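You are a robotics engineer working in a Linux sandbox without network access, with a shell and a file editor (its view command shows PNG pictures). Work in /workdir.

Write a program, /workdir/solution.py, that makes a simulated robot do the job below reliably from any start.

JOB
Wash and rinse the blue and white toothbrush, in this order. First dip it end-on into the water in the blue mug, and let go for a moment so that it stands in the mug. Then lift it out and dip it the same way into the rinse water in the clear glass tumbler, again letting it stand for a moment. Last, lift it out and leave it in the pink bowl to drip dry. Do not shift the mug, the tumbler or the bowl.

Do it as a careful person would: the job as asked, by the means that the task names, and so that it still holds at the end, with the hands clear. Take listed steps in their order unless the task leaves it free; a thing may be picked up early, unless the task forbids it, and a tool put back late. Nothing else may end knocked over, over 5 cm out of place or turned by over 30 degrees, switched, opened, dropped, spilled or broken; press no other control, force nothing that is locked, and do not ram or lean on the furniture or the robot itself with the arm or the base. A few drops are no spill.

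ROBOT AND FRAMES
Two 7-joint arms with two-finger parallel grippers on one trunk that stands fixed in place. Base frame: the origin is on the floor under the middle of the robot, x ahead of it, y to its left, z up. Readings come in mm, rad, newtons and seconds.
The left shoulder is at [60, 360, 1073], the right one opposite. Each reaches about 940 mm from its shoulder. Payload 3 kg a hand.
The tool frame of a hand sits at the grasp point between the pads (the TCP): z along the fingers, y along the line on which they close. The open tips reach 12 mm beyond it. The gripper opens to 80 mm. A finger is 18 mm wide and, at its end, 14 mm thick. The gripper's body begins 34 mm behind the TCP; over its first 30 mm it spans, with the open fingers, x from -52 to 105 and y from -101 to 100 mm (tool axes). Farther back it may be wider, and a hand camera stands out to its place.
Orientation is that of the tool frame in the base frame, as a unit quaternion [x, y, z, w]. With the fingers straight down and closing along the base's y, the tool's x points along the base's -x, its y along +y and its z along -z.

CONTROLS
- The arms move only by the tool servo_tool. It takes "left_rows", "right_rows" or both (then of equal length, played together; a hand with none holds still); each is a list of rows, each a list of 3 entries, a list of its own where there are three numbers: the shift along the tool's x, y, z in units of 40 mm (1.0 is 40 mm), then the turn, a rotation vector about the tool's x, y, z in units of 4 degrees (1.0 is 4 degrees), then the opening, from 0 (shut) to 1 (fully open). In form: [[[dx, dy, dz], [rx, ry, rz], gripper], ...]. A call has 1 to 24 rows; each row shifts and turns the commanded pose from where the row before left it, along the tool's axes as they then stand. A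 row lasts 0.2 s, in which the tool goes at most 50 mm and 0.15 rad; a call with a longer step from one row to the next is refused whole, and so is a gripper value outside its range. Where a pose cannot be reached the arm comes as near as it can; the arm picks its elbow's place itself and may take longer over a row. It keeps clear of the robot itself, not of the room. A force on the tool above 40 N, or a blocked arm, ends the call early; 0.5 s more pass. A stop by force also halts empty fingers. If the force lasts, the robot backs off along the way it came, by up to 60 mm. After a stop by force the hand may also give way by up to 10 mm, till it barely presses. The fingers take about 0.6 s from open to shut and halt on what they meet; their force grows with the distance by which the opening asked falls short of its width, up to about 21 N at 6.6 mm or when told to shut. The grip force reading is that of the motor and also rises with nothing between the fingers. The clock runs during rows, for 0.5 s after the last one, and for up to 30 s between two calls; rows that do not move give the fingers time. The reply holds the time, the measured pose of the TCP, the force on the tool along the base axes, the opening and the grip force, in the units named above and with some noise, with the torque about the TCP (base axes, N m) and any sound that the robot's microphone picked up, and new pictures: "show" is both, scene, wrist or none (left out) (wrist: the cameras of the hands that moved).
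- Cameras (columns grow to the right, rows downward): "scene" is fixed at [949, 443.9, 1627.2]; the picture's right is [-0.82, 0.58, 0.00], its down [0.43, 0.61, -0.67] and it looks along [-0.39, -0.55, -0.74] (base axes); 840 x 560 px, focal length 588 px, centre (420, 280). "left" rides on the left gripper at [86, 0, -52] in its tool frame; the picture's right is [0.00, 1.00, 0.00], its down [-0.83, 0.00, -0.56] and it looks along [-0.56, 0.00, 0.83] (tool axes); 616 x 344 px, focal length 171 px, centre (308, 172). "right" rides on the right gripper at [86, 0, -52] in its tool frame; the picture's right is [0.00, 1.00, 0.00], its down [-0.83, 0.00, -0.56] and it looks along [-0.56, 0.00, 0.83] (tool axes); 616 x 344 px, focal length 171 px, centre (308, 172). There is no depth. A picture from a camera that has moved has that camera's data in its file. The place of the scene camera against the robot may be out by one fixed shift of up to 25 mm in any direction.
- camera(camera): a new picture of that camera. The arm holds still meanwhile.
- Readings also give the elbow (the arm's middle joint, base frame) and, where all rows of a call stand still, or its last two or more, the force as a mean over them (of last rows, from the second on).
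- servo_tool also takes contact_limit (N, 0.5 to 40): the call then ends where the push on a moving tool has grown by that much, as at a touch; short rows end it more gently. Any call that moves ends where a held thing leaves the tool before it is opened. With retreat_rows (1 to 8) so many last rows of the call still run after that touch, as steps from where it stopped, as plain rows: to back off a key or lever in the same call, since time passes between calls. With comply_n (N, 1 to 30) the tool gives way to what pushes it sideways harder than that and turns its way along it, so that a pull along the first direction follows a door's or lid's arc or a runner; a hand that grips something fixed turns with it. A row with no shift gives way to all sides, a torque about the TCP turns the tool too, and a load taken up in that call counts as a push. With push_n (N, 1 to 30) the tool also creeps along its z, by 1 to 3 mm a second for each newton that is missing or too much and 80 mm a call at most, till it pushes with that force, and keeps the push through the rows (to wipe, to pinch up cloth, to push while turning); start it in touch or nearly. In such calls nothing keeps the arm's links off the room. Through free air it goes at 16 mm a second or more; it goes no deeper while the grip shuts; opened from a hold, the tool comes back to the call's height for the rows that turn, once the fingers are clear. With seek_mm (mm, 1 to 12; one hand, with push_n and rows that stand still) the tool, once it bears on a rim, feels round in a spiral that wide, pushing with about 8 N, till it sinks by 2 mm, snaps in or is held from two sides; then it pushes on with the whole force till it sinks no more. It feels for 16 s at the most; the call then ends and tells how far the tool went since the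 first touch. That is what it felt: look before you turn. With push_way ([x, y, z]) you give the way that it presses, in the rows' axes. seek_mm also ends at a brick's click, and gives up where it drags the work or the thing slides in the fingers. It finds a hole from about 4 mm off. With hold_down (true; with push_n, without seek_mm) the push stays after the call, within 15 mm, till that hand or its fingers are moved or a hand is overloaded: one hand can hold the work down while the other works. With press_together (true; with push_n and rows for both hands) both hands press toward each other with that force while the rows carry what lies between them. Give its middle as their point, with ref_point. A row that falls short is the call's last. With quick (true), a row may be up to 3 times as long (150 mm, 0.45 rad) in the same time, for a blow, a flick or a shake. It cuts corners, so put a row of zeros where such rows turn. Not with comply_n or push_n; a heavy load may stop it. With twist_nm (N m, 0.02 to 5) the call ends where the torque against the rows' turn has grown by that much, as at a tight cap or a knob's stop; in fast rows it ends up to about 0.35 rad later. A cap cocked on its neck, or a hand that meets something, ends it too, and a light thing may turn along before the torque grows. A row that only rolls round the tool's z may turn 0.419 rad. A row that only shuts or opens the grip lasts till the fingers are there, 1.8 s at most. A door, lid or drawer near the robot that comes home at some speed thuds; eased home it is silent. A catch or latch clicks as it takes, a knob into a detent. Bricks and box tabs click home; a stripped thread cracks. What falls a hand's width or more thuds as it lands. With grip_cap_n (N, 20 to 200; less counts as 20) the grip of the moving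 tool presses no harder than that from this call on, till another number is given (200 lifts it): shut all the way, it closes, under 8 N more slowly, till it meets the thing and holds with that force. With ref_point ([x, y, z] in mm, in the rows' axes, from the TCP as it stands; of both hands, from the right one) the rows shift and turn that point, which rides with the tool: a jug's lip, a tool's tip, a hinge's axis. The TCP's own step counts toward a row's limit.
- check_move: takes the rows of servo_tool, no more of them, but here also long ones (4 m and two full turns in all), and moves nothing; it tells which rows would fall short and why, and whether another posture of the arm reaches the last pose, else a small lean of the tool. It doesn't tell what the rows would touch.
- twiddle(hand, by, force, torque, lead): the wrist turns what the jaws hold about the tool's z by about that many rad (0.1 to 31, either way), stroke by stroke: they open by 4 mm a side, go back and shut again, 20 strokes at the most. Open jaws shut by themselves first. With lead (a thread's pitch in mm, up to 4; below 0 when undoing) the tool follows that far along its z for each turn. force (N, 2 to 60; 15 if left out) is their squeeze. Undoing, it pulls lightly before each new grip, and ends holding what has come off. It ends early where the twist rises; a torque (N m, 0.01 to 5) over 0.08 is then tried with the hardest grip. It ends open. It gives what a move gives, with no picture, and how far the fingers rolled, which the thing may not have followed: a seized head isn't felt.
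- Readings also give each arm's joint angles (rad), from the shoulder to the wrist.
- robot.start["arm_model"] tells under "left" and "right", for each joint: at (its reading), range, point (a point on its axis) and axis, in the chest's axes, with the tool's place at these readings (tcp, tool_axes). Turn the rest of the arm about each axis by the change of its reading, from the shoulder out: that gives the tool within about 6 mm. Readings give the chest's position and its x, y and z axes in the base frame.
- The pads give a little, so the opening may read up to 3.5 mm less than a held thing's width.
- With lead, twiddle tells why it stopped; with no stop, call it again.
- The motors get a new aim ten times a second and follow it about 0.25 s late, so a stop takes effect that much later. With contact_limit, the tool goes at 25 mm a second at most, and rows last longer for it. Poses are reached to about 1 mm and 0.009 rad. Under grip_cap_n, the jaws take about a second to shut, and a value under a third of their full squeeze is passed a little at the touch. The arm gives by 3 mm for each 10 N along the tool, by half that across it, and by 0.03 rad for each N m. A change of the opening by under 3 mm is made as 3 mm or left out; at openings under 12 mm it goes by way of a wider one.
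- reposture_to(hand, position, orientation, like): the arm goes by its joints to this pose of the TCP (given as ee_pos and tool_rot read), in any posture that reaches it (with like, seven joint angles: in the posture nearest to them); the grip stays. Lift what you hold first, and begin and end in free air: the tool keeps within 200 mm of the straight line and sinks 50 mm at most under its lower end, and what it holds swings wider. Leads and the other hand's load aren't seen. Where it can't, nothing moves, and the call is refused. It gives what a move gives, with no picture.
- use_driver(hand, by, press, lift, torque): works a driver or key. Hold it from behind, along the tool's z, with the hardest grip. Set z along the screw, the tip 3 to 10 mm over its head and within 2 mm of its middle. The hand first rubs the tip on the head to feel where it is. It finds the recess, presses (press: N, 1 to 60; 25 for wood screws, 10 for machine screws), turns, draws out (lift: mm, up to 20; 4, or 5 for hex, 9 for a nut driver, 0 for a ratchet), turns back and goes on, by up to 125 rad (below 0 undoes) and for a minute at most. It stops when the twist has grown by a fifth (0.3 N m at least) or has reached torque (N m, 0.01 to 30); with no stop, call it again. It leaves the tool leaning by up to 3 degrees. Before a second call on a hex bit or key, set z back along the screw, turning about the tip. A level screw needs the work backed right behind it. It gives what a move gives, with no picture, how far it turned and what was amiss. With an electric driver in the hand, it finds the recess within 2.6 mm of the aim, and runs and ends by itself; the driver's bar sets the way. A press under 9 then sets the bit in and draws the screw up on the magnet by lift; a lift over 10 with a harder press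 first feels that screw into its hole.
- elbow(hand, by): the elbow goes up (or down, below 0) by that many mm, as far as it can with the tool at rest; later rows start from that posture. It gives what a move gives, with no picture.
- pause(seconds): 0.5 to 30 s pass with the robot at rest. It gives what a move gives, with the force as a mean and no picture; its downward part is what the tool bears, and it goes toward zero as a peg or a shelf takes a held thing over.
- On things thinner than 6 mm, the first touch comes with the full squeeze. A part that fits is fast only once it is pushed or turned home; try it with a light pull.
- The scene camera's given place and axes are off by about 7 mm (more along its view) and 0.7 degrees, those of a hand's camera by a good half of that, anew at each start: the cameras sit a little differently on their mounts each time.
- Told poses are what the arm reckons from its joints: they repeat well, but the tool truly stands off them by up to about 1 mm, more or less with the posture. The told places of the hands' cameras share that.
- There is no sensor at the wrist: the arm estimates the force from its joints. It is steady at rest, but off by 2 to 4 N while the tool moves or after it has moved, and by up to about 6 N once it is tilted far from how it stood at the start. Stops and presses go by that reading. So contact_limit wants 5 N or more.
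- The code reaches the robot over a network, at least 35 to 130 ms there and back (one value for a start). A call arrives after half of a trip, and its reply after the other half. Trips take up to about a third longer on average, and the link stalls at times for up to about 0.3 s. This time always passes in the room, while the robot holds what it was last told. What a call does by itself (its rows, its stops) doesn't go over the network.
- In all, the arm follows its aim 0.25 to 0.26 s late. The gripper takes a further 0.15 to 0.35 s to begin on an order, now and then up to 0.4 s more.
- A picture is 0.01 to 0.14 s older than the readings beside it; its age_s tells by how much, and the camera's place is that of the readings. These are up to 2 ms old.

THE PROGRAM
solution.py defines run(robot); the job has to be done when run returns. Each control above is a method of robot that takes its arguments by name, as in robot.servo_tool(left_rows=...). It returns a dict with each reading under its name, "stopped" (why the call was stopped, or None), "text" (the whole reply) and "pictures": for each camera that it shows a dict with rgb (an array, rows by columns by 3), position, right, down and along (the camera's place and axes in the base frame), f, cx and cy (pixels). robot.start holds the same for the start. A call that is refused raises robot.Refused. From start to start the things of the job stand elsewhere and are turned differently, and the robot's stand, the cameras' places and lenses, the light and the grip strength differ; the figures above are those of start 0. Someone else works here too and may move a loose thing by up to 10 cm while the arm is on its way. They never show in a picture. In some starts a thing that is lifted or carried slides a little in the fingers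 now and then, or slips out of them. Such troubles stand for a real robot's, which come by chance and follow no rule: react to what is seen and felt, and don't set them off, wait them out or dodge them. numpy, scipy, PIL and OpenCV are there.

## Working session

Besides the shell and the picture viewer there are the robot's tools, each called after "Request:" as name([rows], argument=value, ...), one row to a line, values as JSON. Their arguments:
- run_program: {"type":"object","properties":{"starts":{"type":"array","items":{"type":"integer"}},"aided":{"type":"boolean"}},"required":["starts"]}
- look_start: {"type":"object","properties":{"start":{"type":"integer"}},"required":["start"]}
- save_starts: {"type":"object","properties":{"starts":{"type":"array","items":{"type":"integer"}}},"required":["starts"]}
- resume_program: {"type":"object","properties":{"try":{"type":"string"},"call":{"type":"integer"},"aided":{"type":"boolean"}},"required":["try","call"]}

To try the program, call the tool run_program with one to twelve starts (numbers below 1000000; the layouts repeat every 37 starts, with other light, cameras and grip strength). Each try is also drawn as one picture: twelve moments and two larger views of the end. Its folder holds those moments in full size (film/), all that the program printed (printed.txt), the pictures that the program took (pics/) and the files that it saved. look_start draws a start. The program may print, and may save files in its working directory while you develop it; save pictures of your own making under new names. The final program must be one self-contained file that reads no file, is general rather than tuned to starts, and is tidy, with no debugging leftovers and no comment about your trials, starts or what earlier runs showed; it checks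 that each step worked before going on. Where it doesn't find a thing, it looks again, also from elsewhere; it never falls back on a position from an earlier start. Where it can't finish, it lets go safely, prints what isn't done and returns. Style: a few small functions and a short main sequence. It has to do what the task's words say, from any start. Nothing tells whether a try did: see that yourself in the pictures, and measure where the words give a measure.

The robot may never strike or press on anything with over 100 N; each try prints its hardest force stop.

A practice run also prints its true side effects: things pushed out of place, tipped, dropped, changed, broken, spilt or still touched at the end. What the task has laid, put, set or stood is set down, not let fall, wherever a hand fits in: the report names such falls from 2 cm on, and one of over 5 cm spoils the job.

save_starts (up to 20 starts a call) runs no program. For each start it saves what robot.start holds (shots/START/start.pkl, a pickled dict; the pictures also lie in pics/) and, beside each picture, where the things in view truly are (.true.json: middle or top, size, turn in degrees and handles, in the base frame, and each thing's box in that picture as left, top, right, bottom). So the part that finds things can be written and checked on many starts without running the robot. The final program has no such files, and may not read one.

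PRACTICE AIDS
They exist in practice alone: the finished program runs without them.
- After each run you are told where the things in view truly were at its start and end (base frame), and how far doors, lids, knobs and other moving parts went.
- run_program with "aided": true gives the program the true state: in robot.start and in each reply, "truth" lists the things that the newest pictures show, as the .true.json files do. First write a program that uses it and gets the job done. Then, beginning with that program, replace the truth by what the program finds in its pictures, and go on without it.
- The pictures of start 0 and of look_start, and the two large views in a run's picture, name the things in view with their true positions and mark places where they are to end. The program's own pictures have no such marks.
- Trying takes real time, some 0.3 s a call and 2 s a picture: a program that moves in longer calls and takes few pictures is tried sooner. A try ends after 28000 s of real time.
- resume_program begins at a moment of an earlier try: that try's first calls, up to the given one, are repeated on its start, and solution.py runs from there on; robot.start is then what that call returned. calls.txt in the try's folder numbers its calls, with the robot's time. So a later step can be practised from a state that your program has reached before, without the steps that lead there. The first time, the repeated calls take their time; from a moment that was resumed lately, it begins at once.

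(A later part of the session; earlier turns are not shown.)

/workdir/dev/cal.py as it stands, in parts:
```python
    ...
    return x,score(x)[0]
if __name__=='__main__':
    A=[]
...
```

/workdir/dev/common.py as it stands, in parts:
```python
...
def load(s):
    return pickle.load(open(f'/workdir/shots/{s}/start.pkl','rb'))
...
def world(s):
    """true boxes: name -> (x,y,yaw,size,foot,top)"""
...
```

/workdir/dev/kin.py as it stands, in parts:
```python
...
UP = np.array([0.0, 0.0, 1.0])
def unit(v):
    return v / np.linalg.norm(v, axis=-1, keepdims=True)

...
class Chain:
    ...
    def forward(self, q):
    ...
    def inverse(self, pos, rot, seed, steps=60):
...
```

View /workdir/dev/z.jpg

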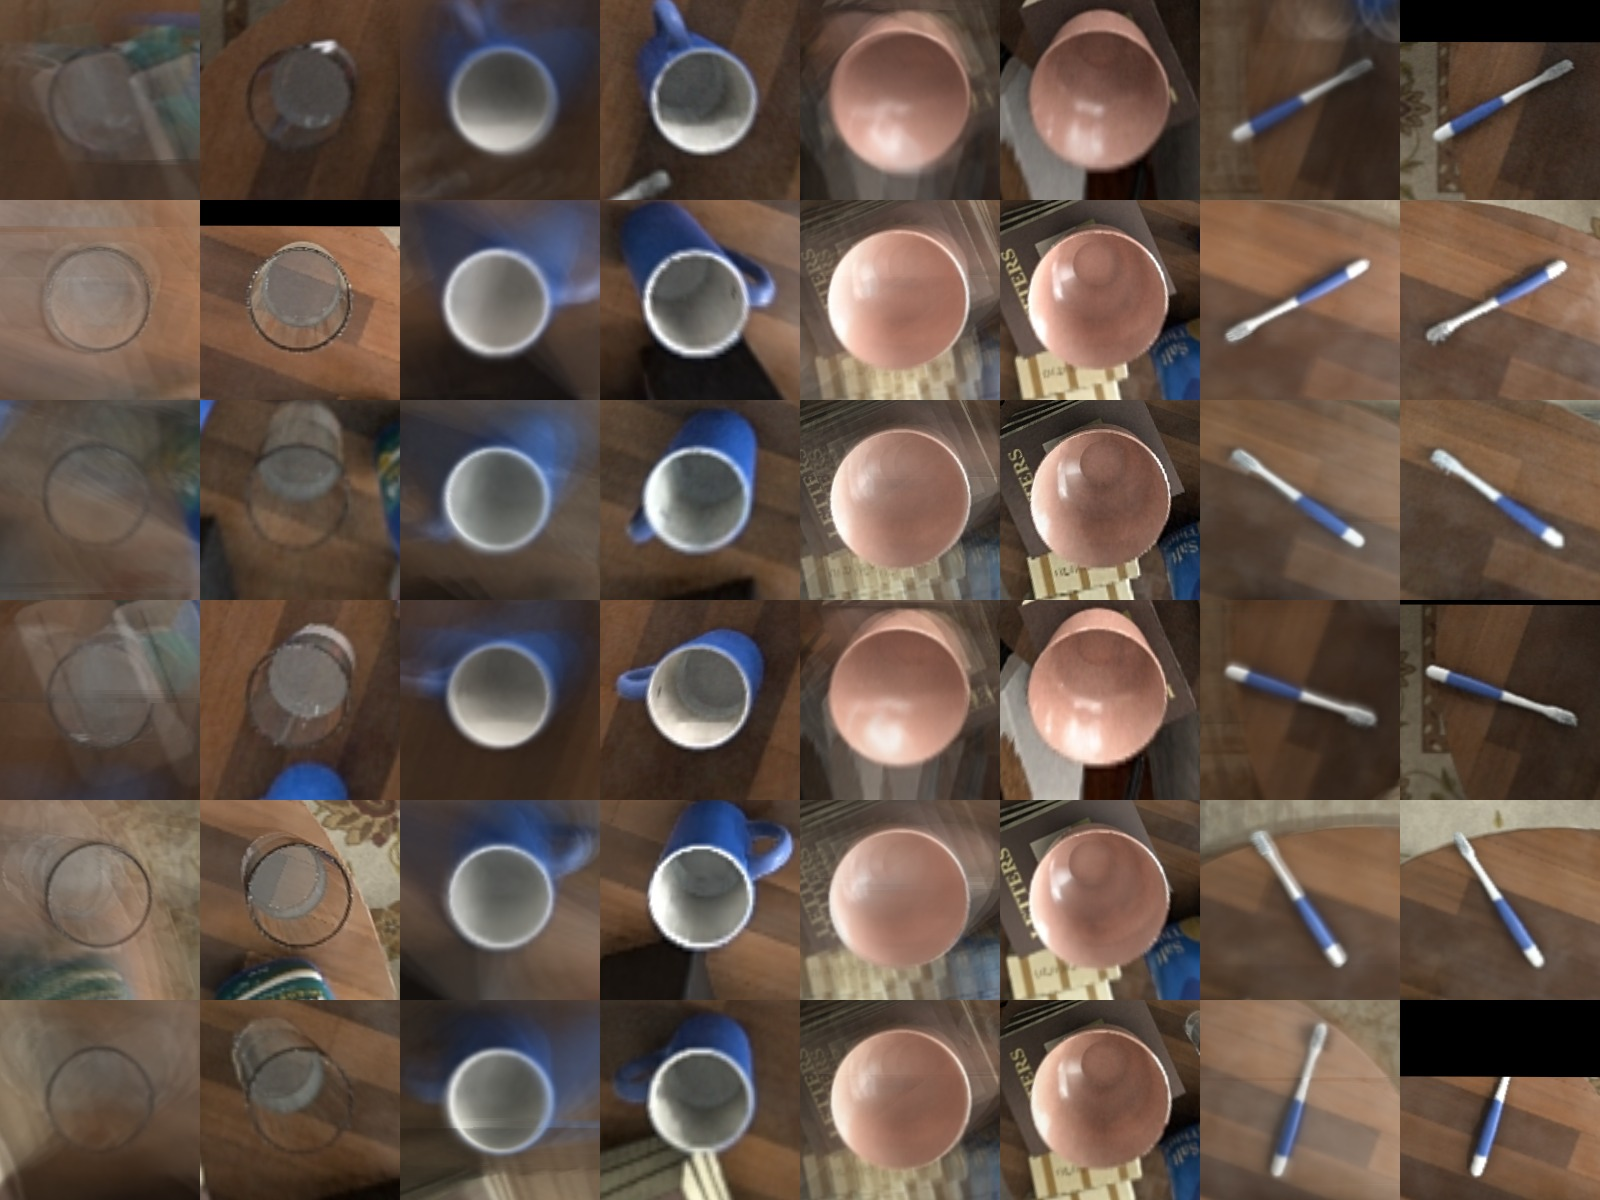

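```bash
cd /workdir/dev; cat > plan0.py <<'E'
from common import *; from kin import *
from scipy import ndimage as ni
ORIGIN=np.array([150.,-700,750]); CELL=6.; SHAPE=(190,234,75)
GX,GY=np.meshgrid(*[ORIGIN[i]+CELL*np.arange(SHAPE[i]) for i in(0,1)],indexing='ij')
def true_heights(W):
    H=np.zeros(SHAPE[:2])
    for n,(x,y,yaw,a,c,top) in W.items():
        if n=='brush': continue
        if yaw is None: m=np.hypot(GX-x,GY-y)<a/2+2
        else:
            t=np.radians(yaw); m=(abs((GX-x)*np.cos(t)+(GY-y)*np.sin(t))<a/2+5)&(abs(-(GX-x)*np.sin(t)+(GY-y)*np.cos(t))<c/2+5)
        H[m]=np.maximum(H[m],top)
    return H
class Space:
    def __init__(s,H):
        s.field=(ni.distance_transform_edt(ORIGIN[2]+CELL*np.arange(SHAPE[2])>H[...,None])*CELL).astype('f4')
    def gap(s,P):
        return ni.map_coordinates(s.field,np.moveaxis((P-ORIGIN)/CELL,-1,0),order=1,cval=200)
HAND=np.array([[x,y,-45,12] for x in(-10,10) for y in np.linspace(-90,90,9)]+[[0,y,-80,27] for y in np.linspace(-76,76,5)]+
  [[-38,0,-57,21],[-38,0,-74,21],[95,0,-67,21],[55,0,-87,15],[0,-62,-133,35],[0,62,-133,35],[0,0,-140,48],[0,0,-200,50],[0,0,-260,50]],float)
FING=np.array([[0,26,3,11],[0,-26,3,11],[0,36,-22,13],[0,-36,-22,13]],float)
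def hand_gap(sp,pos,rot):
    P=pos[:,None]+np.einsum('nij,kj->nki',rot,np.vstack([HAND,FING])[:,:3])
    g=sp.gap(P); g[:,:len(HAND)]=np.minimum(g[:,:len(HAND)],P[:,:len(HAND),2]-750+4)
    return (g-np.r_[HAND[:,3],FING[:,3]]).min(1)
def arm_gap(sp,ch,q):
    _,_,pts,ax=ch.forward(q); e,w=pts[:,3],pts[:,5]
    P=np.stack([w+70*ax[:,5],w-70*ax[:,5],.75*w+.25*e+60*ax[:,5],.75*w+.25*e-60*ax[:,5],.5*w+.5*e,e],1)
    return (np.minimum(sp.gap(P),P[...,2]-750)-65).min(1)
def poses(point,b,theta,rolls):
    """tool rotations for brush dirs b (N,3) x rolls -> (N,R,3,3); roll 0: fingers from the upper side"""
    up=unit(UP-b*(b@UP)[:,None]); side=np.cross(b,up)
    n=up[:,None]*np.cos(rolls)[:,None]+side[:,None]*np.sin(rolls)[:,None]
    if theta>90: n=-n
    a=np.radians(theta); bb=b[:,None]
    z=bb*np.sin(a)-n*np.cos(a); x=bb*np.cos(a)+n*np.sin(a)
    R=np.stack([x,np.cross(z,x),z],-1)
    return np.broadcast_to(point[:,None],z.shape).reshape(-1,3),R.reshape(-1,3,3)
def score(sp,ch,pos,rot,back):
    """min(clearance) if reachable"""
    g=np.min([hand_gap(sp,pos+k*back,rot) for k in(0,.33,.66,1)],0)
    out=np.full(len(pos),-99.); 
    for k in (0,1):
        d=pos+k*back-207*rot[:,:,2]-ch.point[0]; al=(d*rot[:,:,2]).sum(1); pe=np.sqrt((d*d).sum(1)-al**2)
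        g[np.hypot(pe-88,al)>716]=-99
    i=np.flatnonzero(g>0); i=i[np.argsort(-g[i])][:150]
    if not len(i): return out
    back=np.broadcast_to(back,pos.shape)
    for q7 in(.5,-2.2):
        s=Chain.REST.copy(); s[6]=q7
        q,e=ch.inverse(pos[i],rot[i],s,40); q2,e2=ch.inverse(pos[i]+back[i],rot[i],q,20)
        ok=(e<1)&(e2<1)&(q[:,3]>.6)&(q2[:,3]>.6)
        out[i]=np.maximum(out[i],np.where(ok,np.minimum(g[i],arm_gap(sp,ch,q)-10),-99))
    return out
if __name__=='__main__':
  import sys
  d=load(0); C={h:Chain(d,h) for h in('left','right')}
  az=np.radians(np.arange(0,360,20)); U=np.stack([np.cos(az),np.sin(az),0*az],1); rolls=np.radians(np.arange(0,360,30))
  for s in range(int(sys.argv[1]),37,2):
    W=world(s); sp=Space(true_heights(W)); x,y,yaw=W['brush'][:3]; b=np.array([np.cos(np.radians(yaw)),np.sin(np.radians(yaw)),0]); tail=np.array([x,y,766])-95*b
    o='%2d'%s
    for h,ch in C.items():
        o+=' | '+h[0]; lam=np.radians(22); B=U*np.sin(lam)-UP*np.cos(lam); tip=np.array([*W['mug'][:2],762])+18*U
        far=-99; res={}
        for th in(45,25,0,155,180,205):
            gs=np.array([20,30,45,60,75,90,110,130,150]); rl=np.radians([-15,0,15])
            sc=score(sp,ch,*poses(tail+gs[:,None]*b,np.tile(b,(9,1)),th,rl),100*UP).reshape(9,3).max(1)
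            far=max(far,sc[4:].max()); best=-99
            for j in(0,2):
                if sc[j:j+2].max()>0:
                    p,r=poses(tip-(190-gs[j]-5)*B,B,th,rolls); best=max(best,min(sc[j:j+2].max(),score(sp,ch,p,r,-110*np.repeat(B,12,0)).max()))
            res[th]=best
        p,r=poses(tip-168*B,B,90,rolls)
        o+=' D45 %3d Dall %3d mid %3d ax %3d'%(res[45],max(res.values()),far,score(sp,ch,p,r,-110*np.repeat(B,12,0)).max())
    print(o,flush=True)
E
time (OMP_NUM_THREADS=1 python3 plan0.py 0 > /tmp/a & OMP_NUM_THREADS=1 python3 plan0.py 1 > /tmp/b; wait); sort -n /tmp/a /tmp/b
```

```text
 0 | l D45  12 Dall  14 mid  19 ax  65 | r D45 -99 Dall -99 mid   9 ax  64
 1 | l D45 -99 Dall -99 mid  23 ax  65 | r D45  12 Dall  40 mid  53 ax  65
 2 | l D45  12 Dall  40 mid  53 ax  64 | r D45  12 Dall  34 mid  53 ax  64
 3 | l D45  12 Dall  37 mid  53 ax  64 | r D45  12 Dall  37 mid  53 ax  64
 4 | l D45 -99 Dall  16 mid  28 ax  65 | r D45 -99 Dall  16 mid  28 ax  65
 5 | l D45   8 Dall  16 mid  53 ax  65 | r D45 -99 Dall  15 mid  53 ax  65
 6 | l D45 -99 Dall   4 mid  -4 ax  64 | r D45 -99 Dall  20 mid  53 ax  64
 7 | l D45 -99 Dall -99 mid -99 ax  65 | r D45  12 Dall  40 mid  53 ax  65
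 8 | l D45  12 Dall  40 mid  53 ax  65 | r D45  12 Dall  34 mid  53 ax  65
 9 | l D45   6 Dall   6 mid  35 ax  65 | r D45 -99 Dall -99 mid  23 ax  65
10 | l D45  12 Dall  34 mid  53 ax  64 | r D45   8 Dall  34 mid  53 ax -99
11 | l D45 -99 Dall  12 mid  53 ax  64 | r D45 -99 Dall  12 mid  53 ax  64
12 | l D45   8 Dall  40 mid  53 ax  65 | r D45   8 Dall  40 mid  53 ax  65
13 | l D45  12 Dall  40 mid  53 ax  64 | r D45  12 Dall  37 mid  53 ax  64
14 | l D45 -99 Dall  28 mid  50 ax  64 | r D45 -99 Dall  25 mid  50 ax -99
15 | l D45   8 Dall  28 mid  53 ax  65 | r D45   8 Dall  20 mid  53 ax  64
16 | l D45  12 Dall  40 mid  53 ax  64 | r D45  12 Dall  37 mid  53 ax  64
17 | l D45 -99 Dall  21 mid  53 ax  64 | r D45 -99 Dall  21 mid  53 ax  64
18 | l D45  12 Dall  14 mid  29 ax  64 | r D45 -99 Dall   0 mid  16 ax  64
19 | l D45   7 Dall   7 mid  53 ax  65 | r D45 -99 Dall   1 mid  53 ax  62
20 | l D45   7 Dall  12 mid  42 ax  65 | r D45   8 Dall  16 mid  42 ax  65
21 | l D45   4 Dall  11 mid  23 ax  65 | r D45   4 Dall  11 mid -99 ax  64
22 | l D45 -99 Dall   9 mid  53 ax  64 | r D45   8 Dall  16 mid  53 ax  64
23 | l D45 -99 Dall  34 mid  52 ax  64 | r D45  10 Dall  34 mid  52 ax  64
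24 | l D45 -99 Dall -99 mid -99 ax  65 | r D45 -99 Dall  12 mid  53 ax  65
25 | l D45 -99 Dall  20 mid  42 ax  65 | r D45  12 Dall  31 mid  42 ax -99
26 | l D45  12 Dall  34 mid  24 ax  65 | r D45  12 Dall  34 mid  24 ax  65
27 | l D45   8 Dall   8 mid  32 ax  64 | r D45 -99 Dall   2 mid  32 ax  64
28 | l D45   9 Dall  28 mid  53 ax  64 | r D45   9 Dall  20 mid  26 ax  64
29 | l D45 -99 Dall  16 mid  34 ax  64 | r D45 -99 Dall  20 mid  53 ax  64
30 | l D45  12 Dall  34 mid  34 ax  64 | r D45  12 Dall  34 mid  34 ax -99
31 | l D45 -99 Dall   6 mid  27 ax  65 | r D45 -99 Dall -99 mid  27 ax  64
32 | l D45  12 Dall  28 mid  53 ax  64 | r D45 -99 Dall  24 mid  53 ax -99
33 | l D45 -99 Dall -99 mid  42 ax  64 | r D45 -99 Dall -99 mid  42 ax  64
34 | l D45  12 Dall  34 mid  39 ax  64 | r D45  12 Dall  37 mid  53 ax  64
35 | l D45 -99 Dall  32 mid  53 ax  65 | r D45 -99 Dall -99 mid  20 ax  65
36 | l D45 -99 Dall  16 mid  53 ax  65 | r D45 -99 Dall  16 mid  53 ax  65
real	1m4.199s
user	1m37.038s
sys	0m20.762s
```

```bash
cd /workdir/dev; cat > a_base.py <<'E'
"""Wash a toothbrush in the mug, rinse it in the tumbler and leave it in the bowl.

Both hand cameras scan the table for the things and for a height map of the clutter. One hand picks
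the brush up and offers its tail to the other, which holds it end-on, head down, with the brush and
the vessel both in view of its camera. Lengths are in mm, in the base frame unless a name says otherwise.
"""
from collections import namedtuple
from dataclasses import dataclass

import cv2
import numpy as np
from scipy import ndimage
from scipy.spatial.transform import Rotation

X, Y, UP = np.eye(3)
FINGERS_DOWN = np.diag([-1.0, 1.0, -1.0])
RANDOM = np.random.default_rng(0)

LENGTH = 190.0        # of the brush; places on it are counted from its tail
BLUE_GRIP = (24.0, 95.0)
TAIL_HOLD = 22.0      # where the TCP sits on the brush in the end-on hold
AJAR = 0.5            # opening with which the fingers go round the brush

Brush = namedtuple("Brush", "tail way")  # way: unit vector from the tail to the head


class Trouble(Exception):
    """A step has not worked out."""


def unit(v):
    return v / np.linalg.norm(v, axis=-1, keepdims=True)


def rotmat(vector):
    return Rotation.from_rotvec(vector).as_matrix()


def rotvec(matrix):
    return Rotation.from_matrix(matrix).as_rotvec()


def ring(count):
    """Level unit vectors all round the compass."""
    angle = np.linspace(0, 2 * np.pi, count, endpoint=False)
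    return np.stack([np.cos(angle), np.sin(angle), 0 * angle], -1)


def grid(*axes):
    return np.stack(np.meshgrid(*axes, indexing="ij"), -1).astype(float)

E
cat > b_arm.py <<'E'

# ---------------------------------------------------------------- arms

# Balls (x, y, z, radius; tool frame) that wrap the hand with its camera and wrist, and the fingers when ajar.
HAND_BALLS = np.array(
    [[x, y, -45, 12] for x in (-10, 10) for y in np.linspace(-90, 90, 9)]
    + [[0, y, -80, 27] for y in np.linspace(-76, 76, 5)]
    + [[-38, 0, -57, 21], [-38, 0, -74, 21], [95, 0, -67, 21], [55, 0, -87, 15], [0, -62, -133, 35], [0, 62, -133, 35]]
    + [[0, 0, z, 50] for z in (-145, -200, -260)])
FINGER_BALLS = np.array([[0, 26, 3, 11], [0, -26, 3, 11], [0, 36, -22, 13], [0, -36, -22, 13]])
TOOL_BALLS = np.vstack([HAND_BALLS, FINGER_BALLS])


def placed(balls, pos, rot):
    """Balls of the tool frame at each of many tool poses."""
    centres = pos[:, None] + balls[:, :3] @ rot.transpose(0, 2, 1)
    return np.dstack([centres, np.broadcast_to(balls[:, 3], centres.shape[:2])])


def spacing(these, those):
    """The least gap between two sets of balls."""
    a, b = these[..., :, None, :], those[..., None, :, :]
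    return (np.linalg.norm(a[..., :3] - b[..., :3], axis=-1) - a[..., 3] - b[..., 3]).min((-1, -2))


class Kinematics:
    REST = np.array([0.2, 0.2, 0.1, 1.7, 0.0, 1.7, -0.8])

    def __init__(self, start, name):
        model = start["arm_model"][name]
        chest, axes = np.array(start["chest position"]), np.array(start["chest axes"])
        self.at = np.array(model["at"])
        self.low, self.high = np.array(model["range"]).T
        self.points = chest + np.array(model["point"]) @ axes
        self.axes = unit(np.array(model["axis"]) @ axes)
        self.tcp = chest + np.array(model["tcp"]) @ axes
        self.tool = Rotation.from_matrix((np.array(model["tool_axes"]) @ axes).T).as_matrix()

    def forward(self, joints):
        """Tool poses and the joints' points and axes for many postures."""
        turn, shift, points, axes = np.tile(np.eye(3), (len(joints), 1, 1)), 0.0, [], []
        for point, axis, angle in zip(self.points, self.axes, (joints - self.at).T):
            points.append(turn @ point + shift)
            axes.append(turn @ axis)
            turn = turn @ rotmat(np.outer(angle, axis))
            shift = points[-1] - turn @ point
        return turn @ self.tcp + shift, turn @ self.tool, np.stack(points, 1), np.stack(axes, 1)

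    def inverse(self, pos, rot, seed):
        """Postures for many tool poses, and their ease: the room (rad) to a joint's stop or a straight elbow."""
        joints = np.array(np.broadcast_to(seed, (len(pos), 7)))
        for i in range(40):
            at, turned, points, axes = self.forward(joints)
            miss = np.hstack([(pos - at) / 300, rotvec(rot @ turned.transpose(0, 2, 1))])
            jac = np.dstack([np.cross(axes, at[:, None] - points) / 300, axes])
            back = jac @ np.linalg.inv(jac.transpose(0, 2, 1) @ jac + 0.003 * np.eye(6))
            pull = (self.REST - joints) * [0, 0, 0.3, 0, 0.1, 0, 0] * (i < 25)
            step = pull + (back @ (miss - (pull[:, None] @ jac)[:, 0])[..., None])[..., 0]
            step /= np.maximum(1, abs(step).max(1, keepdims=True) / 0.4)
            joints = np.clip(joints + step, self.low, self.high)
        ease = np.minimum(np.minimum(joints - self.low, self.high - joints).min(1) - 0.1, joints[:, 3] - 0.6)
        return joints, np.where(np.linalg.norm(miss, axis=1) < 0.004, ease, -1)

    def may_reach(self, pos, rot):
        """A quick test: is the wrist within the arm's length of the shoulder?"""
        wrist = pos - 207 * rot[:, :, 2] - self.points[0]
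        along = (wrist * rot[:, :, 2]).sum(1)
        return np.hypot(np.linalg.norm(np.cross(wrist, rot[:, :, 2]), axis=1) - 88, along) < 717

    def forearm(self, joints):
        """Balls that wrap the arm from the elbow to the wrist."""
        _, _, points, axes = self.forward(joints)
        elbow, wrist, side = points[:, 3], points[:, 5], axes[:, 5]
        centres = [wrist + t * (elbow - wrist) + out * side
                   for t, out in ((0, 60), (0, -60), (0.25, 55), (0.25, -55), (0.5, 0), (0.75, 0), (1, 0))]
        return np.pad(np.stack(centres, 1), ((0, 0), (0, 0), (0, 1)), constant_values=70)


class Arm(Kinematics):
    def __init__(self, robot, name):
        super().__init__(robot.start, name)
        self.robot, self.name, self.side = robot, name, np.sign(self.points[0, 1])
        self.opening = 1.0
        self.held = None  # the brush in the tool frame
        self.read(robot.start)
        self.camera_shift = camera_shift(robot.start["pictures"][name], self.pos, self.rot)

    def read(self, reply):
        self.pos = np.array(reply[self.name + "_ee_pos"])
        self.rot = Rotation.from_quat(reply[self.name + "_tool_rot"]).as_matrix()
        self.joints = np.array(reply[self.name + "_joint angles"])
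        self.width = reply[self.name + "_gripper_width"]

    def view(self, reply):
        return View(reply["pictures"][self.name], self)

    def look(self):
        return self.view(self.robot.camera(camera=self.name))

    def balls(self, joints):
        """The arm, the hand and what it holds, for many postures."""
        tool = TOOL_BALLS
        if self.held:
            along = np.linspace(10, LENGTH - 10, 9)[:, None]
            tool = np.vstack([tool, np.hstack([self.held.tail + along * self.held.way, 0 * along + 10])])
        return np.hstack([self.forearm(joints), placed(tool, *self.forward(joints)[:2])])

    def line(self, pos, rot):
        """Poses on the straight way from here."""
        part = np.linspace(0, 1, 200)[:, None]
        return self.pos + part * (pos - self.pos), self.rot @ rotmat(part * rotvec(self.rot.T @ rot))

    def rows(self, pos, rot, step):
        """Rows along closely spaced poses that start and end gently and go about step mm each."""
        turns = rotvec(rot[:-1].transpose(0, 2, 1) @ rot[1:])
        gone = np.r_[0, np.maximum(np.linalg.norm(np.diff(pos, axis=0), axis=1), 330 * np.linalg.norm(turns, axis=1)).cumsum()]
        pace = np.arange(1.0, np.ceil(gone[-1] / step) + 4)
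        pace = np.minimum(np.minimum(pace, pace[::-1]), 3).cumsum()
        stops = np.r_[0, np.searchsorted(gone, pace[:-1] / pace[-1] * gone[-1]), -1]
        pos, rot = np.r_[[self.pos], pos[stops[1:]]], np.r_[[self.rot], rot[stops[1:]]]
        return [[((pos[i + 1] - pos[i]) @ rot[i] / 40).tolist(), (np.degrees(rotvec(rot[i].T @ rot[i + 1])) / 4).tolist(),
                 self.opening] for i in range(len(pos) - 1)]

    def servo(self, rows, **options):
        for i in range(0, len(rows), 24):
            reply = self.robot.servo_tool(**{self.name + "_rows": rows[i:i + 24]}, **options)
            self.read(reply)
            if self.held and self.width < 2:
                self.held = None
                raise Trouble("the brush has slipped out of the fingers")
            if reply["stopped"]:
                return reply["stopped"]

    def move(self, pos, rot=None, step=20, **options):
        """Go straight to a pose; tells why the move was stopped, if it was."""
        return self.servo(self.rows(*self.line(pos, self.rot if rot is None else rot), step), **options)

    def grip(self, opening):
        self.opening = opening
        self.servo([[[0, 0, 0], [0, 0, 0], opening]] * 3)

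E
cat > d_plan.py <<'E'

# ---------------------------------------------------------------- planning

CELL = 6.0
CELLS = grid(np.arange(150, 1290, CELL), np.arange(-700, 700, CELL))
Stance = namedtuple("Stance", "merit arm pos rot hover joints")  # joints: the posture at the hover place


@dataclass
class Vessel:
    name: str
    radius: float    # at the rim
    height: float
    put: tuple       # lean (degrees) of the brush as it is let go; its tip's way off the axis and depth under the rim
    rest: tuple      # the same once it stands by itself
    rim: np.ndarray = None

    def leaning(self, compass, how):
        """The brush in this vessel, head down, with the head towards each compass direction."""
        lean, off, depth = how
        way = np.sin(np.radians(lean)) * compass - np.cos(np.radians(lean)) * UP
        return Brush(self.rim + off * compass - depth * UP - LENGTH * way, way)


class Space:
    """The room left over the table."""

    def __init__(self, table, heights, vessels):
        self.table = table
        heights = heights.copy()
        for vessel in vessels:
            inside = np.linalg.norm(CELLS - vessel.rim[:2], axis=-1) < vessel.radius + 3
            heights[inside] = vessel.rim[2]
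        free = table + CELL * np.arange(75) > np.where(heights > table + 25, heights, 0)[..., None]
        self.field = (CELL * ndimage.distance_transform_edt(free)).astype(np.float32)

    def gaps(self, balls):
        cell = (balls[..., :3] - [*CELLS[0, 0], self.table]) / CELL
        return ndimage.map_coordinates(self.field, np.moveaxis(cell, -1, 0), order=1, cval=300) - balls[..., 3]

    def gap(self, balls):
        """The least gap to the things and to the table top."""
        return np.minimum(self.gaps(balls), balls[..., 2] - balls[..., 3] - self.table + 5).min(-1)


def holds(brush, held, rolls):
    """Tool poses that have the held brush (tool frame) at the given places, one for each roll about its axis."""
    tail, way = np.atleast_2d(brush.tail)[:, None], np.atleast_2d(brush.way)[:, None]
    level = unit(np.cross(way, UP))
    rolls = np.radians(rolls)[:, None]
    across = np.cos(rolls) * level + np.sin(rolls) * np.cross(way, level)
    outer = np.stack(np.broadcast_arrays(way, across, np.cross(way, across)), -1)
    rot = outer @ np.array([held.way, Y, np.cross(held.way, Y)])
    return (tail - rot @ held.tail).reshape(-1, 3), rot.reshape(-1, 3, 3)


def stances(space, arm, pos, rot, back):
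    """Rate tool poses that are reached straight from a hover place: clear, well within reach, worth 0 if not."""
    hover, merit, joints = pos + back, np.zeros(len(pos)), np.zeros((len(pos), 7))
    ways = [pos + t * back for t in np.linspace(0, 1, 5)]
    gap = np.min([np.minimum(space.gap(placed(HAND_BALLS, at, rot)), space.gaps(placed(FINGER_BALLS, at, rot)).min(1) + 5)
                  for at in ways], 0)
    fit = np.flatnonzero((gap > 6) & arm.may_reach(pos, rot) & arm.may_reach(hover, rot))
    for roll in (0.5, -2.2) if len(fit) else ():
        there, ease = arm.inverse(pos[fit], rot[fit], np.r_[arm.REST[:6], roll])
        above, ease_above = arm.inverse(hover[fit], rot[fit], there)
        room = np.min([gap[fit], space.gap(arm.forearm(there)) - 10, space.gap(arm.forearm(above)) - 10], 0)
        worth = np.clip((room - 6) / 30, 0, 1) ** 0.7 * np.clip(np.minimum(ease, ease_above) / 0.5, 0, 1) ** 0.5
        worth *= 1 - 0.08 * abs(above[:, 4]) - 0.03 * abs(above[:, 6] - arm.REST[6])
        better = worth > merit[fit]
        merit[fit[better]], joints[fit[better]] = worth[better], above[better]
    return [Stance(m, arm, *rest) for m, *rest in zip(merit, pos, rot, hover, joints)]


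def route(space, arm, goal, other):
    """Closely spaced postures from here to the goal: the shortest of many bowed ways that keeps clear."""
    bows = RANDOM.normal([0, -0.15, 0, 0, 0, 0.1, 0], [0.3, 0.3, 0.01, 0.4, 0.1, 0.4, 0.1], (150, 7))
    bows *= np.linspace(0, 1.3, len(bows))[:, None]

    def ways(bows, count):
        part = np.linspace(0, 1, count)[:, None]
        return arm.joints + part * (goal - arm.joints) + np.sin(np.pi * part) ** 0.8 * bows[:, None]

    joints = ways(bows, 40)
    balls = arm.balls(joints.reshape(-1, 7))
    parked = other.balls(other.joints[None])[0]
    gap = np.minimum(space.gap(balls), spacing(balls[:, ::2], parked[::2]) - 10).reshape(len(bows), -1)
    ease = np.minimum(np.minimum(joints - arm.low, arm.high - joints).min(-1), joints[..., 3] - 0.5)
    cost = np.linalg.norm(bows, axis=1) + 30 * (np.clip(1 - gap / 45, 0, None) ** 2).mean(1)
    cost[(gap.min(1) < min(gap[0, 0] - 3, gap[0, -1] - 3, 15)) | (ease.min(1) < min(ease[0, 0] - 0.01, 0.08))] = np.inf
    if np.isinf(cost.min()):
        raise Trouble("there is no clear way for the arm")
    return ways(bows[[cost.argmin()]], 1000)[0]

E
cat > c_see0.py <<'E'

PAD_CORNER = np.array([9.0, 49.2, -5.0])

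class View:
    def __init__(self, picture, arm=None):
        self.rgb, self.f, self.centre = picture["rgb"], picture["f"], np.array([picture["cx"], picture["cy"]])
        self.axes = np.column_stack([picture["right"], picture["down"], picture["along"]])
        self.place = picture["position"] + (arm.rot @ arm.camera_shift if arm else 0)

    def pixels(self, points):
        local = (points - self.place) @ self.axes
        return self.centre - 0.5 + self.f * local[..., :2] / np.maximum(local[..., 2:], 1e-3)

def camera_shift(picture, pos, rot):
    view = View(picture)
    t = np.linspace(1, 15, 8)[:, None]
    edge = np.vstack([PAD_CORNER + t * UP, PAD_CORNER - t * X])
    out = np.repeat([[0, .8, 0], [0, .4, -.6]], 8, 0)
    side = np.array([[[1, 1, 1]], [[1, -1, 1]]])
    g = np.log(ndimage.gaussian_filter(view.rgb.mean(2), .7) + 20)
    def score(x):
        def at(P):
            uv = view.pixels(pos + ((P * side).reshape(-1, 3) - x[:, None]) @ rot.T)
            return ndimage.map_coordinates(g, [uv[..., 1], uv[..., 0]], order=1)
        return np.sqrt(np.maximum((at(edge + out) - at(edge - out)).reshape(len(x), 4, 8).mean(2), 0)).mean(1)
    r = np.arange(-15, 15.1); G = grid(r, r, r).reshape(-1, 3); x = G[score(G).argmax()]
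    G = x + G / 12
    return G[score(G).argmax()]

def cloud(a, b):
    if (b.place - a.place) @ a.axes[:, 0] < 0:
        a, b = b, a
    base = np.linalg.norm(b.place - a.place); right = unit(b.place - a.place); down = unit(np.cross(a.axes[:, 2], right))
    f, reach = 1.5 * a.f, 144
    pixel = grid(np.arange(-255, 225), np.arange(-450 - reach, 450))
    rays = np.cross(right, down) + pixel @ [down, right] / f
    pair = [cv2.remap(v.rgb, v.pixels(v.place + 1000 * rays).astype(np.float32), None, cv2.INTER_LINEAR) for v in (a, b)]
    shift = cv2.StereoSGBM_create(0, reach, 5, P1=600, P2=3600, disp12MaxDiff=1, uniquenessRatio=10, speckleWindowSize=150,
                                  speckleRange=1, mode=cv2.STEREO_SGBM_MODE_HH).compute(*pair) / 16
    seen = shift > f * base / 750
    return a.place + rays[seen] * (f * base / shift[seen])[:, None]

def relief(clouds):
    levels = np.arange(600, 1110, 10.0)
    edges = [np.r_[c - CELL / 2, c[-1] + CELL / 2] for c in (CELLS[:, 0, 0], CELLS[0, :, 1])] + [np.r_[levels - 5, 1105]]
    votes = sum(ndimage.maximum_filter(np.histogramdd(c, edges)[0] > 0, (1, 1, 3)).astype(int) for c in clouds)
    heights = ((votes >= 3) * (levels - 10)).max(-1)
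    z = np.concatenate(clouds)[:, 2]
    table = levels[votes.sum((0, 1)).argmax()]
    for _ in range(3): table = np.median(z[abs(z - table) < 15])
    return table, ndimage.grey_closing(heights, 3)

def scan(robot, arms):
    rows_ = []
    for k, (x, z, lean) in enumerate(((300, 1260, 0), (440, 1200, 0), (590, 1150, 5), (740, 1140, 15))):
        row = []
        for y in np.array([75, 0, -75]) * (-1) ** k:
            rot = rotmat(-np.radians(lean) * Y) @ FINGERS_DOWN
            rows = [arm.rows(*arm.line(np.array([x, y + 215 * arm.side, z]), rot), 38) for arm in arms]
            still = [[[0, 0, 0], [0, 0, 0], 1.0]] * 24
            n = max(map(len, rows))
            reply = robot.servo_tool(**{a.name + "_rows": (r + still)[:n] for a, r in zip(arms, rows)}, show="wrist")
            for arm in arms: arm.read(reply)
            row.append([arm.view(reply) for arm in arms])
        rows_ += zip(*row)
    return rows_
E
cat > e4.py <<'E'

END_ON = Brush(-TAIL_HOLD * UP, UP)
SQUARE = np.array([0, 90, 180, 270])
best = lambda options: max(options, key=lambda s: s.merit)

class Job:
    def __init__(self, robot):
        self.robot = robot
        self.arms = [Arm(robot, n) for n in ("left", "right")]
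        self.vessels = [Vessel("mug", 39, 95, (24, 17, 82), (31, 29, 87)), Vessel("tumbler", 39, 92, (24, 15, 75), (31, 25, 80)),
                        Vessel("pink bowl", 84, 76, (52, 22, 60), (55, 30, 62))]
    def other(self, arm): return self.arms[arm is self.arms[0]]
    def travel(self, arm, joints, end=None):
        way = route(self.space, arm, joints, self.other(arm))
        pos, rot = arm.forward(way)[:2]
        part = np.linspace(0, 1, len(way))[:, None]
        pos += (1 - part) * (arm.pos - pos[0]) + (part * (end - pos[-1]) if end is not None else 0)
        stop = arm.servo(arm.rows(pos, rot, 36))
        print('travel', arm.name, stop, (arm.pos - pos[-1]).round(1), np.degrees(rotvec(arm.rot.T @ rot[-1])).round(1), 'dq', (arm.joints - joints).round(2), 'q', joints.round(2))
        if stop: raise Trouble(stop)
    def park(self, arm):
        q, _ = arm.inverse(np.array([[400, 400 * arm.side, 1230.]]), FINGERS_DOWN[None], np.r_[arm.REST[:6], 0])
        self.travel(arm, q[0])
    def puts(self, arm, v, held=END_ON, how=None):
        brush = v.leaning(ring(24), how or v.put)
        pos, rot = holds(brush, held, SQUARE)
        back = -110 * np.repeat(brush.way, 4, 0) if v.radius < 50 else 90 * UP
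        return stances(self.space, arm, pos, rot, back)

def tru(robot, cam='scene'):
    T = {}
    for c in (cam, 'left', 'right', 'scene'):
        T = {t['name']: t for t in robot.camera(camera=c)['truth']}
        if 'toothbrush' in T: break
    t = T['toothbrush']; print('   TB', {k: t[k] for k in ('centre', 'yaw', 'tilt', 'foot_top_z', 'handles')})
    yaw, tilt = np.radians(t['yaw']), np.radians(t['tilt'])
    h = np.array(t['handles'][0]); d = np.array(t['centre']) - h
    if t['tilt'] == 0: way = np.array([np.cos(yaw), np.sin(yaw), 0])
    else: way = unit(d)
    return Brush(h - 57 * way, way)

def run(robot):
    J = Job(robot); T = {t['name']: t for t in robot.start['truth']}
    rows = scan(robot, J.arms)
    table, heights = relief([cloud(a, b) for r in rows for a, b in zip(r, r[1:])]); print('table', table)
    np.save('heights.npy', heights)
    for v in J.vessels:
        t = T[v.name]; v.rim = np.array([*t['centre'][:2], t['foot_top_z'][1]])
        if v.name == 'mug': v.rim[:2] -= 18.5 * np.array([np.cos(np.radians(t['yaw'])), np.sin(np.radians(t['yaw']))])
    J.space = sp = Space(750, heights, J.vessels)
    brush = tru(robot)
    B, A = J.arms
    J.park(B)
    held = Brush(-80 * X + 8.5 * UP, X)
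    s = best(stances(sp, A, *holds(brush, held, np.array([0, 180])), 100 * UP)); print('pick', s.merit)
    A.opening = AJAR; J.travel(A, s.joints, s.hover); A.look()
    A.move(s.pos + 25 * UP, s.rot); A.look(); print(A.move(s.pos, s.rot, 6, contact_limit=8)); A.grip(0); A.held = held; print('w', A.width)
    A.move(s.hover); tru(robot, A.name)
    # handover
    tails = grid([520, 600], [0], [1000, 1080]).reshape(-1, 3); opts = []
    for tail in tails:
        for az in (40, 70, 100):
            for dip in (20, 45):
                way = rotmat(-B.side * np.radians(az) * UP) @ rotmat(np.radians(dip) * Y) @ X
                opts.append((tail, way))
    st = Brush(*map(np.array, zip(*opts))); rolls = np.arange(0, 360, 30)
    pa, ra = holds(st, held, rolls); sa = stances(sp, A, pa, ra, -60 * ra[:, :, 2])
    pb, rb = holds(st, END_ON, rolls); sb = stances(sp, B, pb, rb, -80 * rb[:, :, 2])
    cands = []
    for i, a in enumerate(sa):
        for k in (3, 9):
            b = sb[i // 12 * 12 + (i + k) % 12]
            if a.merit * b.merit > 0:
                ba = np.vstack([placed(TOOL_BALLS, a.pos[None], a.rot[None])[0], A.forearm(a.joints[None])[0]])
                bb = np.vstack([placed(TOOL_BALLS, b.pos[None], b.rot[None])[0], B.forearm(b.joints[None])[0]])
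                g = spacing(ba, bb); cands.append((a.merit * b.merit * min(g, 30) / 30, g, a, b))
    m, g, a, b = max(cands, key=lambda c: c[0]); print('handover', m, g, a.pos, b.rot[:, 2])
    J.travel(A, a.joints, a.hover); A.move(a.pos, a.rot)
    B.opening = AJAR; J.travel(B, b.joints, b.hover); B.look(); tru(robot, B.name)
    B.move(b.pos - 35 * b.rot[:, 2], b.rot); B.look()
    print(B.move(b.pos, b.rot, 10), B.pos - b.pos); B.look(); robot.camera(camera='scene'); B.grip(0); print('w', B.width)
    A.held = None; A.grip(AJAR); B.held = END_ON; A.move(a.hover); B.move(b.hover); J.park(A); tru(robot, B.name)
    for v in J.vessels:
        s = best(J.puts(B, v)); print(v.name, s.merit, s.pos.round(), s.rot.round(2).tolist())
        J.travel(B, s.joints, s.hover); tru(robot, B.name)
        print(B.move(s.pos, s.rot, 12)); tru(robot, B.name); robot.camera(camera='scene')
        B.held = None; B.grip(AJAR); tru(robot, B.name); B.move(s.pos - 50 * s.rot[:, 2]); robot.pause(seconds=2); brush = tru(robot, B.name); robot.camera(camera='scene')
        if v is J.vessels[-1]: break
        pos, rot = holds(brush, END_ON, SQUARE); i = np.linalg.norm(rotvec(B.rot.T @ rot), axis=1).argmin()
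        B.move(pos[i] - 70 * brush.way, rot[i]); B.look(); B.move(pos[i] - 35 * brush.way); B.look(); B.move(pos[i], step=10); tru(robot, B.name)
        B.grip(0); print('w', B.width); B.held = END_ON; B.move(pos[i] - 125 * brush.way + 10 * UP, step=15); tru(robot, B.name)
    J.park(B)
E
cat a_base.py b_arm.py c_see0.py d_plan.py e4.py > ../solution.py; python3 -c "import sys; sys.path.insert(0,'..'); import solution"
```

```text
(no output)
```

Request:
run_program(starts=[2], aided=true)

```text
start 2: the program ran to its end; ended at 161 s after 91 calls; force stops 0; side effects: none; picture: runs/006_start2/film.png
truly, at the start (base frame, mm): toothbrush middle [647.0, 21.0, 758.0], turned 15.0 degrees; mug middle [834.0, 80.0, 797.0], turned -120.0 degrees; tumbler middle [728.0, 222.0, 796.0], turned 64.0 degrees; pink bowl middle [835.0, -180.0, 899.0], turned 90.0 degrees; spray bottle trigger middle [857.0, 400.0, 975.0], turned to -0.0 degrees (shut 0.0, open 20.0)
truly, at the end (base frame, mm): toothbrush middle [823.0, -141.0, 923.0], turned -60.0 degrees; mug middle [834.0, 80.0, 797.0], turned -120.0 degrees; tumbler middle [728.0, 222.0, 796.0], turned 64.0 degrees; pink bowl middle [835.0, -180.0, 899.0], turned 90.0 degrees
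truly, parts that move: spray bottle trigger turns from 0 (shut) to 20 (open) degrees: -0 at the start, -0 to -0 on the way, -0 at the end; dial scale pan slides from -2 (shut) to 20 (open) mm: -0 at the start, -0 to -0 on the way, -0 at the end
'yaw': -39.0, 'tilt': 99, 'foot_top_z': [754.0, 921.0], 'handles': [[810.0, 125.0, 870.0]]}
   TB {'centre': [824.0, 110.0, 837.0], 'yaw': -39.0, 'tilt': 99, 'foot_top_z': [754.0, 921.0], 'handles': [[810.0, 125.0, 870.0]]}
   TB {'centre': [824.0, 110.0, 837.0], 'yaw': -39.0, 'tilt': 99, 'foot_top_z': [754.0, 921.0], 'handles': [[810.0, 125.0, 870.0]]}
w 9.2
   TB {'centre': [780.0, 158.0, 953.0], 'yaw': -43.0, 'tilt': 96, 'foot_top_z': [869.0, 1037.0], 'handles': [[767.0, 175.0, 985.0]]}
tumbler 0.9742575819435608 [676. 236. 920.] [[-0.88, 0.26, 0.39], [0.24, 0.97, -0.11], [-0.41, -0.0, -0.91]]
travel left None [-0.2 -0.2 -0.2] [-0.2  0.2 -0.1] dq [ 0.24 -0.   -0.24  0.    0.02 -0.   -0.02] q [ 0.09  0.02  0.1   2.33  0.07  0.37 -0.13]
   TB {'centre': [662.0, 238.0, 954.0], 'yaw': -12.0, 'tilt': 94, 'foot_top_z': [865.0, 1043.0], 'handles': [[647.0, 245.0, 989.0]]}
None
   TB {'centre': [706.0, 226.0, 855.0], 'yaw': -12.0, 'tilt': 94, 'foot_top_z': [765.0, 944.0], 'handles': [[691.0, 233.0, 889.0]]}
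   TB {'centre': [699.0, 225.0, 840.0], 'yaw': -12.0, 'tilt': 102, 'foot_top_z': [758.0, 921.0], 'handles': [[678.0, 233.0, 871.0]]}
   TB {'centre': [699.0, 225.0, 840.0], 'yaw': -12.0, 'tilt': 102, 'foot_top_z': [758.0, 921.0], 'handles': [[678.0, 233.0, 871.0]]}
   TB {'centre': [699.0, 225.0, 840.0], 'yaw': -12.0, 'tilt': 102, 'foot_top_z': [758.0, 921.0], 'handles': [[678.0, 233.0, 871.0]]}
w 9.4
   TB {'centre': [629.0, 251.0, 951.0], 'yaw': -18.0, 'tilt': 98, 'foot_top_z': [869.0, 1032.0], 'handles': [[610.0, 261.0, 982.0]]}
pink bowl 0.939569516142807 [780. -84. 980.] [[-0.31, 0.87, 0.39], [0.53, 0.5, -0.68], [-0.79, -0.0, -0.62]]
travel left None [-0.8 -0.7 -0.6] [ 0.2  0.2 -0.1] dq [-0.09  0.02  0.12  0.02 -0.14 -0.04  0.07] q [ 0.29  0.71  0.35  1.35  0.64  0.39 -1.1 ]
   TB {'centre': [807.0, -135.0, 1024.0], 'yaw': -58.0, 'tilt': 101, 'foot_top_z': [960.0, 1089.0], 'handles': [[794.0, -108.0, 1048.0]]}
None
   TB {'centre': [807.0, -134.0, 935.0], 'yaw': -58.0, 'tilt': 100, 'foot_top_z': [870.0, 1000.0], 'handles': [[795.0, -107.0, 959.0]]}
   TB {'centre': [823.0, -141.0, 923.0], 'yaw': -60.0, 'tilt': 34, 'foot_top_z': [865.0, 980.0], 'handles': [[806.0, -111.0, 939.0]]}
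   TB {'centre': [823.0, -141.0, 923.0], 'yaw': -60.0, 'tilt': 34, 'foot_top_z': [865.0, 980.0], 'handles': [[806.0, -111.0, 939.0]]}
travel left None [ 0.3  1.2 -2.9] [-0.3  0.2 -0.3] dq [-0.08 -0.01  0.05  0.01  0.04 -0.01 -0.05] q [-0.21 -0.68  0.07  2.29  0.04  1.53 -0.16]
```

```bash
cd /workdir/runs/006_start2; head -22 printed.txt | cut -c1-200;  ls pics | grep png | tail -n +28 | tr '\n' ' '
```

```text
table 749.913065623942
   TB {'centre': [647.0, 21.0, 758.0], 'yaw': 15.0, 'tilt': 0, 'foot_top_z': [750.0, 767.0], 'handles': [[610.0, 11.0, 754.0]]}
travel left None [-0.3 -1.5  0.5] [ 0.5 -0.   0.1] dq [ 0.02 -0.   -0.01  0.   -0.01 -0.    0.02] q [-0.21 -0.68  0.07  2.29  0.04  1.53 -0.16]
pick 0.7753222436837167
travel right None [ 0.8  0.2 -0.4] [ 0.2 -0.3 -0.2] dq [-0.36  0.08  0.43 -0.02 -0.38  0.05  0.22] q [ 0.51  0.67  0.08  1.66 -0.07  0.82 -2.78]
None
w 12.4
   TB {'centre': [647.0, 21.0, 858.0], 'yaw': 15.0, 'tilt': 1, 'foot_top_z': [849.0, 866.0], 'handles': [[610.0, 11.0, 854.0]]}
handover 0.31910925380279814 11.002906878489028 [ 582.3233029   -75.77475637 1059.55566883] [-0.16317591 -0.92541658 -0.34202014]
travel right None [ 1.1 -0.   0.2] [0.  0.1 0.5] dq [-0.16 -0.01  0.16 -0.    0.1  -0.   -0.08] q [ 0.36 -0.21  0.14  2.44 -0.19  0.3  -0.63]
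travel left None [-0.5 -0.2  0.7] [-0.3 -0.1 -0.2] dq [ 0.11 -0.   -0.12 -0.    0.02  0.03 -0.01] q [ 0.07  0.24  0.18  1.92  1.27  1.3  -1.07]
   TB {'centre': [582.0, -88.0, 1050.0], 'yaw': -100.0, 'tilt': 37, 'foot_top_z': [1007.0, 1093.0], 'handles': [[591.0, -52.0, 1060.0]]}
None [ 0.38987005 -0.04083528  0.02444315]
w 9.2
travel right None [-1.1  0.6  1.6] [-0.   0.1 -0. ] dq [ 0.05 -0.   -0.03 -0.   -0.02  0.    0.02] q [-0.21 -0.68  0.07  2.29  0.04  1.53 -0.16]
   TB {'centre': [596.0, -14.0, 1076.0], 'yaw': -99.0, 'tilt': 37, 'foot_top_z': [1031.0, 1120.0], 'handles': [[604.0, 22.0, 1086.0]]}
mug 0.9787265849177167 [807. 132. 916.] [[-0.65, 0.71, 0.29], [0.65, 0.71, -0.29], [-0.41, -0.0, -0.91]]
travel left None [-0.8  1.  -1.1] [-0.4  0.   0.2] dq [ 0.21 -0.   -0.24 -0.    0.18  0.03 -0.11] q [ 0.1   0.49  0.16  1.65  0.23  0.66 -0.71]
   TB {'centre': [793.0, 143.0, 950.0], 'yaw': -43.0, 'tilt': 91, 'foot_top_z': [860.0, 1039.0], 'handles': [[784.0, 157.0, 984.0]]}
None
   TB {'centre': [826.0, 111.0, 850.0], 'yaw': -42.0, 'tilt': 92, 'foot_top_z': [760.0, 940.0], 'handles': [[817.0, 125.0, 885.0]]}
   TB {'centre': [824.0, 110.0, 837.0], 'yaw': -39.0, 'tilt': 99, 'foot_top_z': [754.0, 921.0], 'handles': [[810.0, 125.0, 870.0]]}
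017_scene.png 022_right.png 024_right.png 029_right.png 035_left.png 036_left.png 038_left.png 040_left.png 041_scene.png 049_left.png 052_left.png 054_left.png 055_scene.png 057_left.png 061_left.png 062_scene.png 064_left.png 066_left.png 068_left.png 072_left.png 075_left.png 077_left.png 078_scene.png 080_left.png 083_left.png 084_scene.png 086_left.png 088_left.png 090_left.png 094_left.png 097_left.png 099_left.png 100_scene.png 102_left.png 105_left.png 106_scene.png 
```

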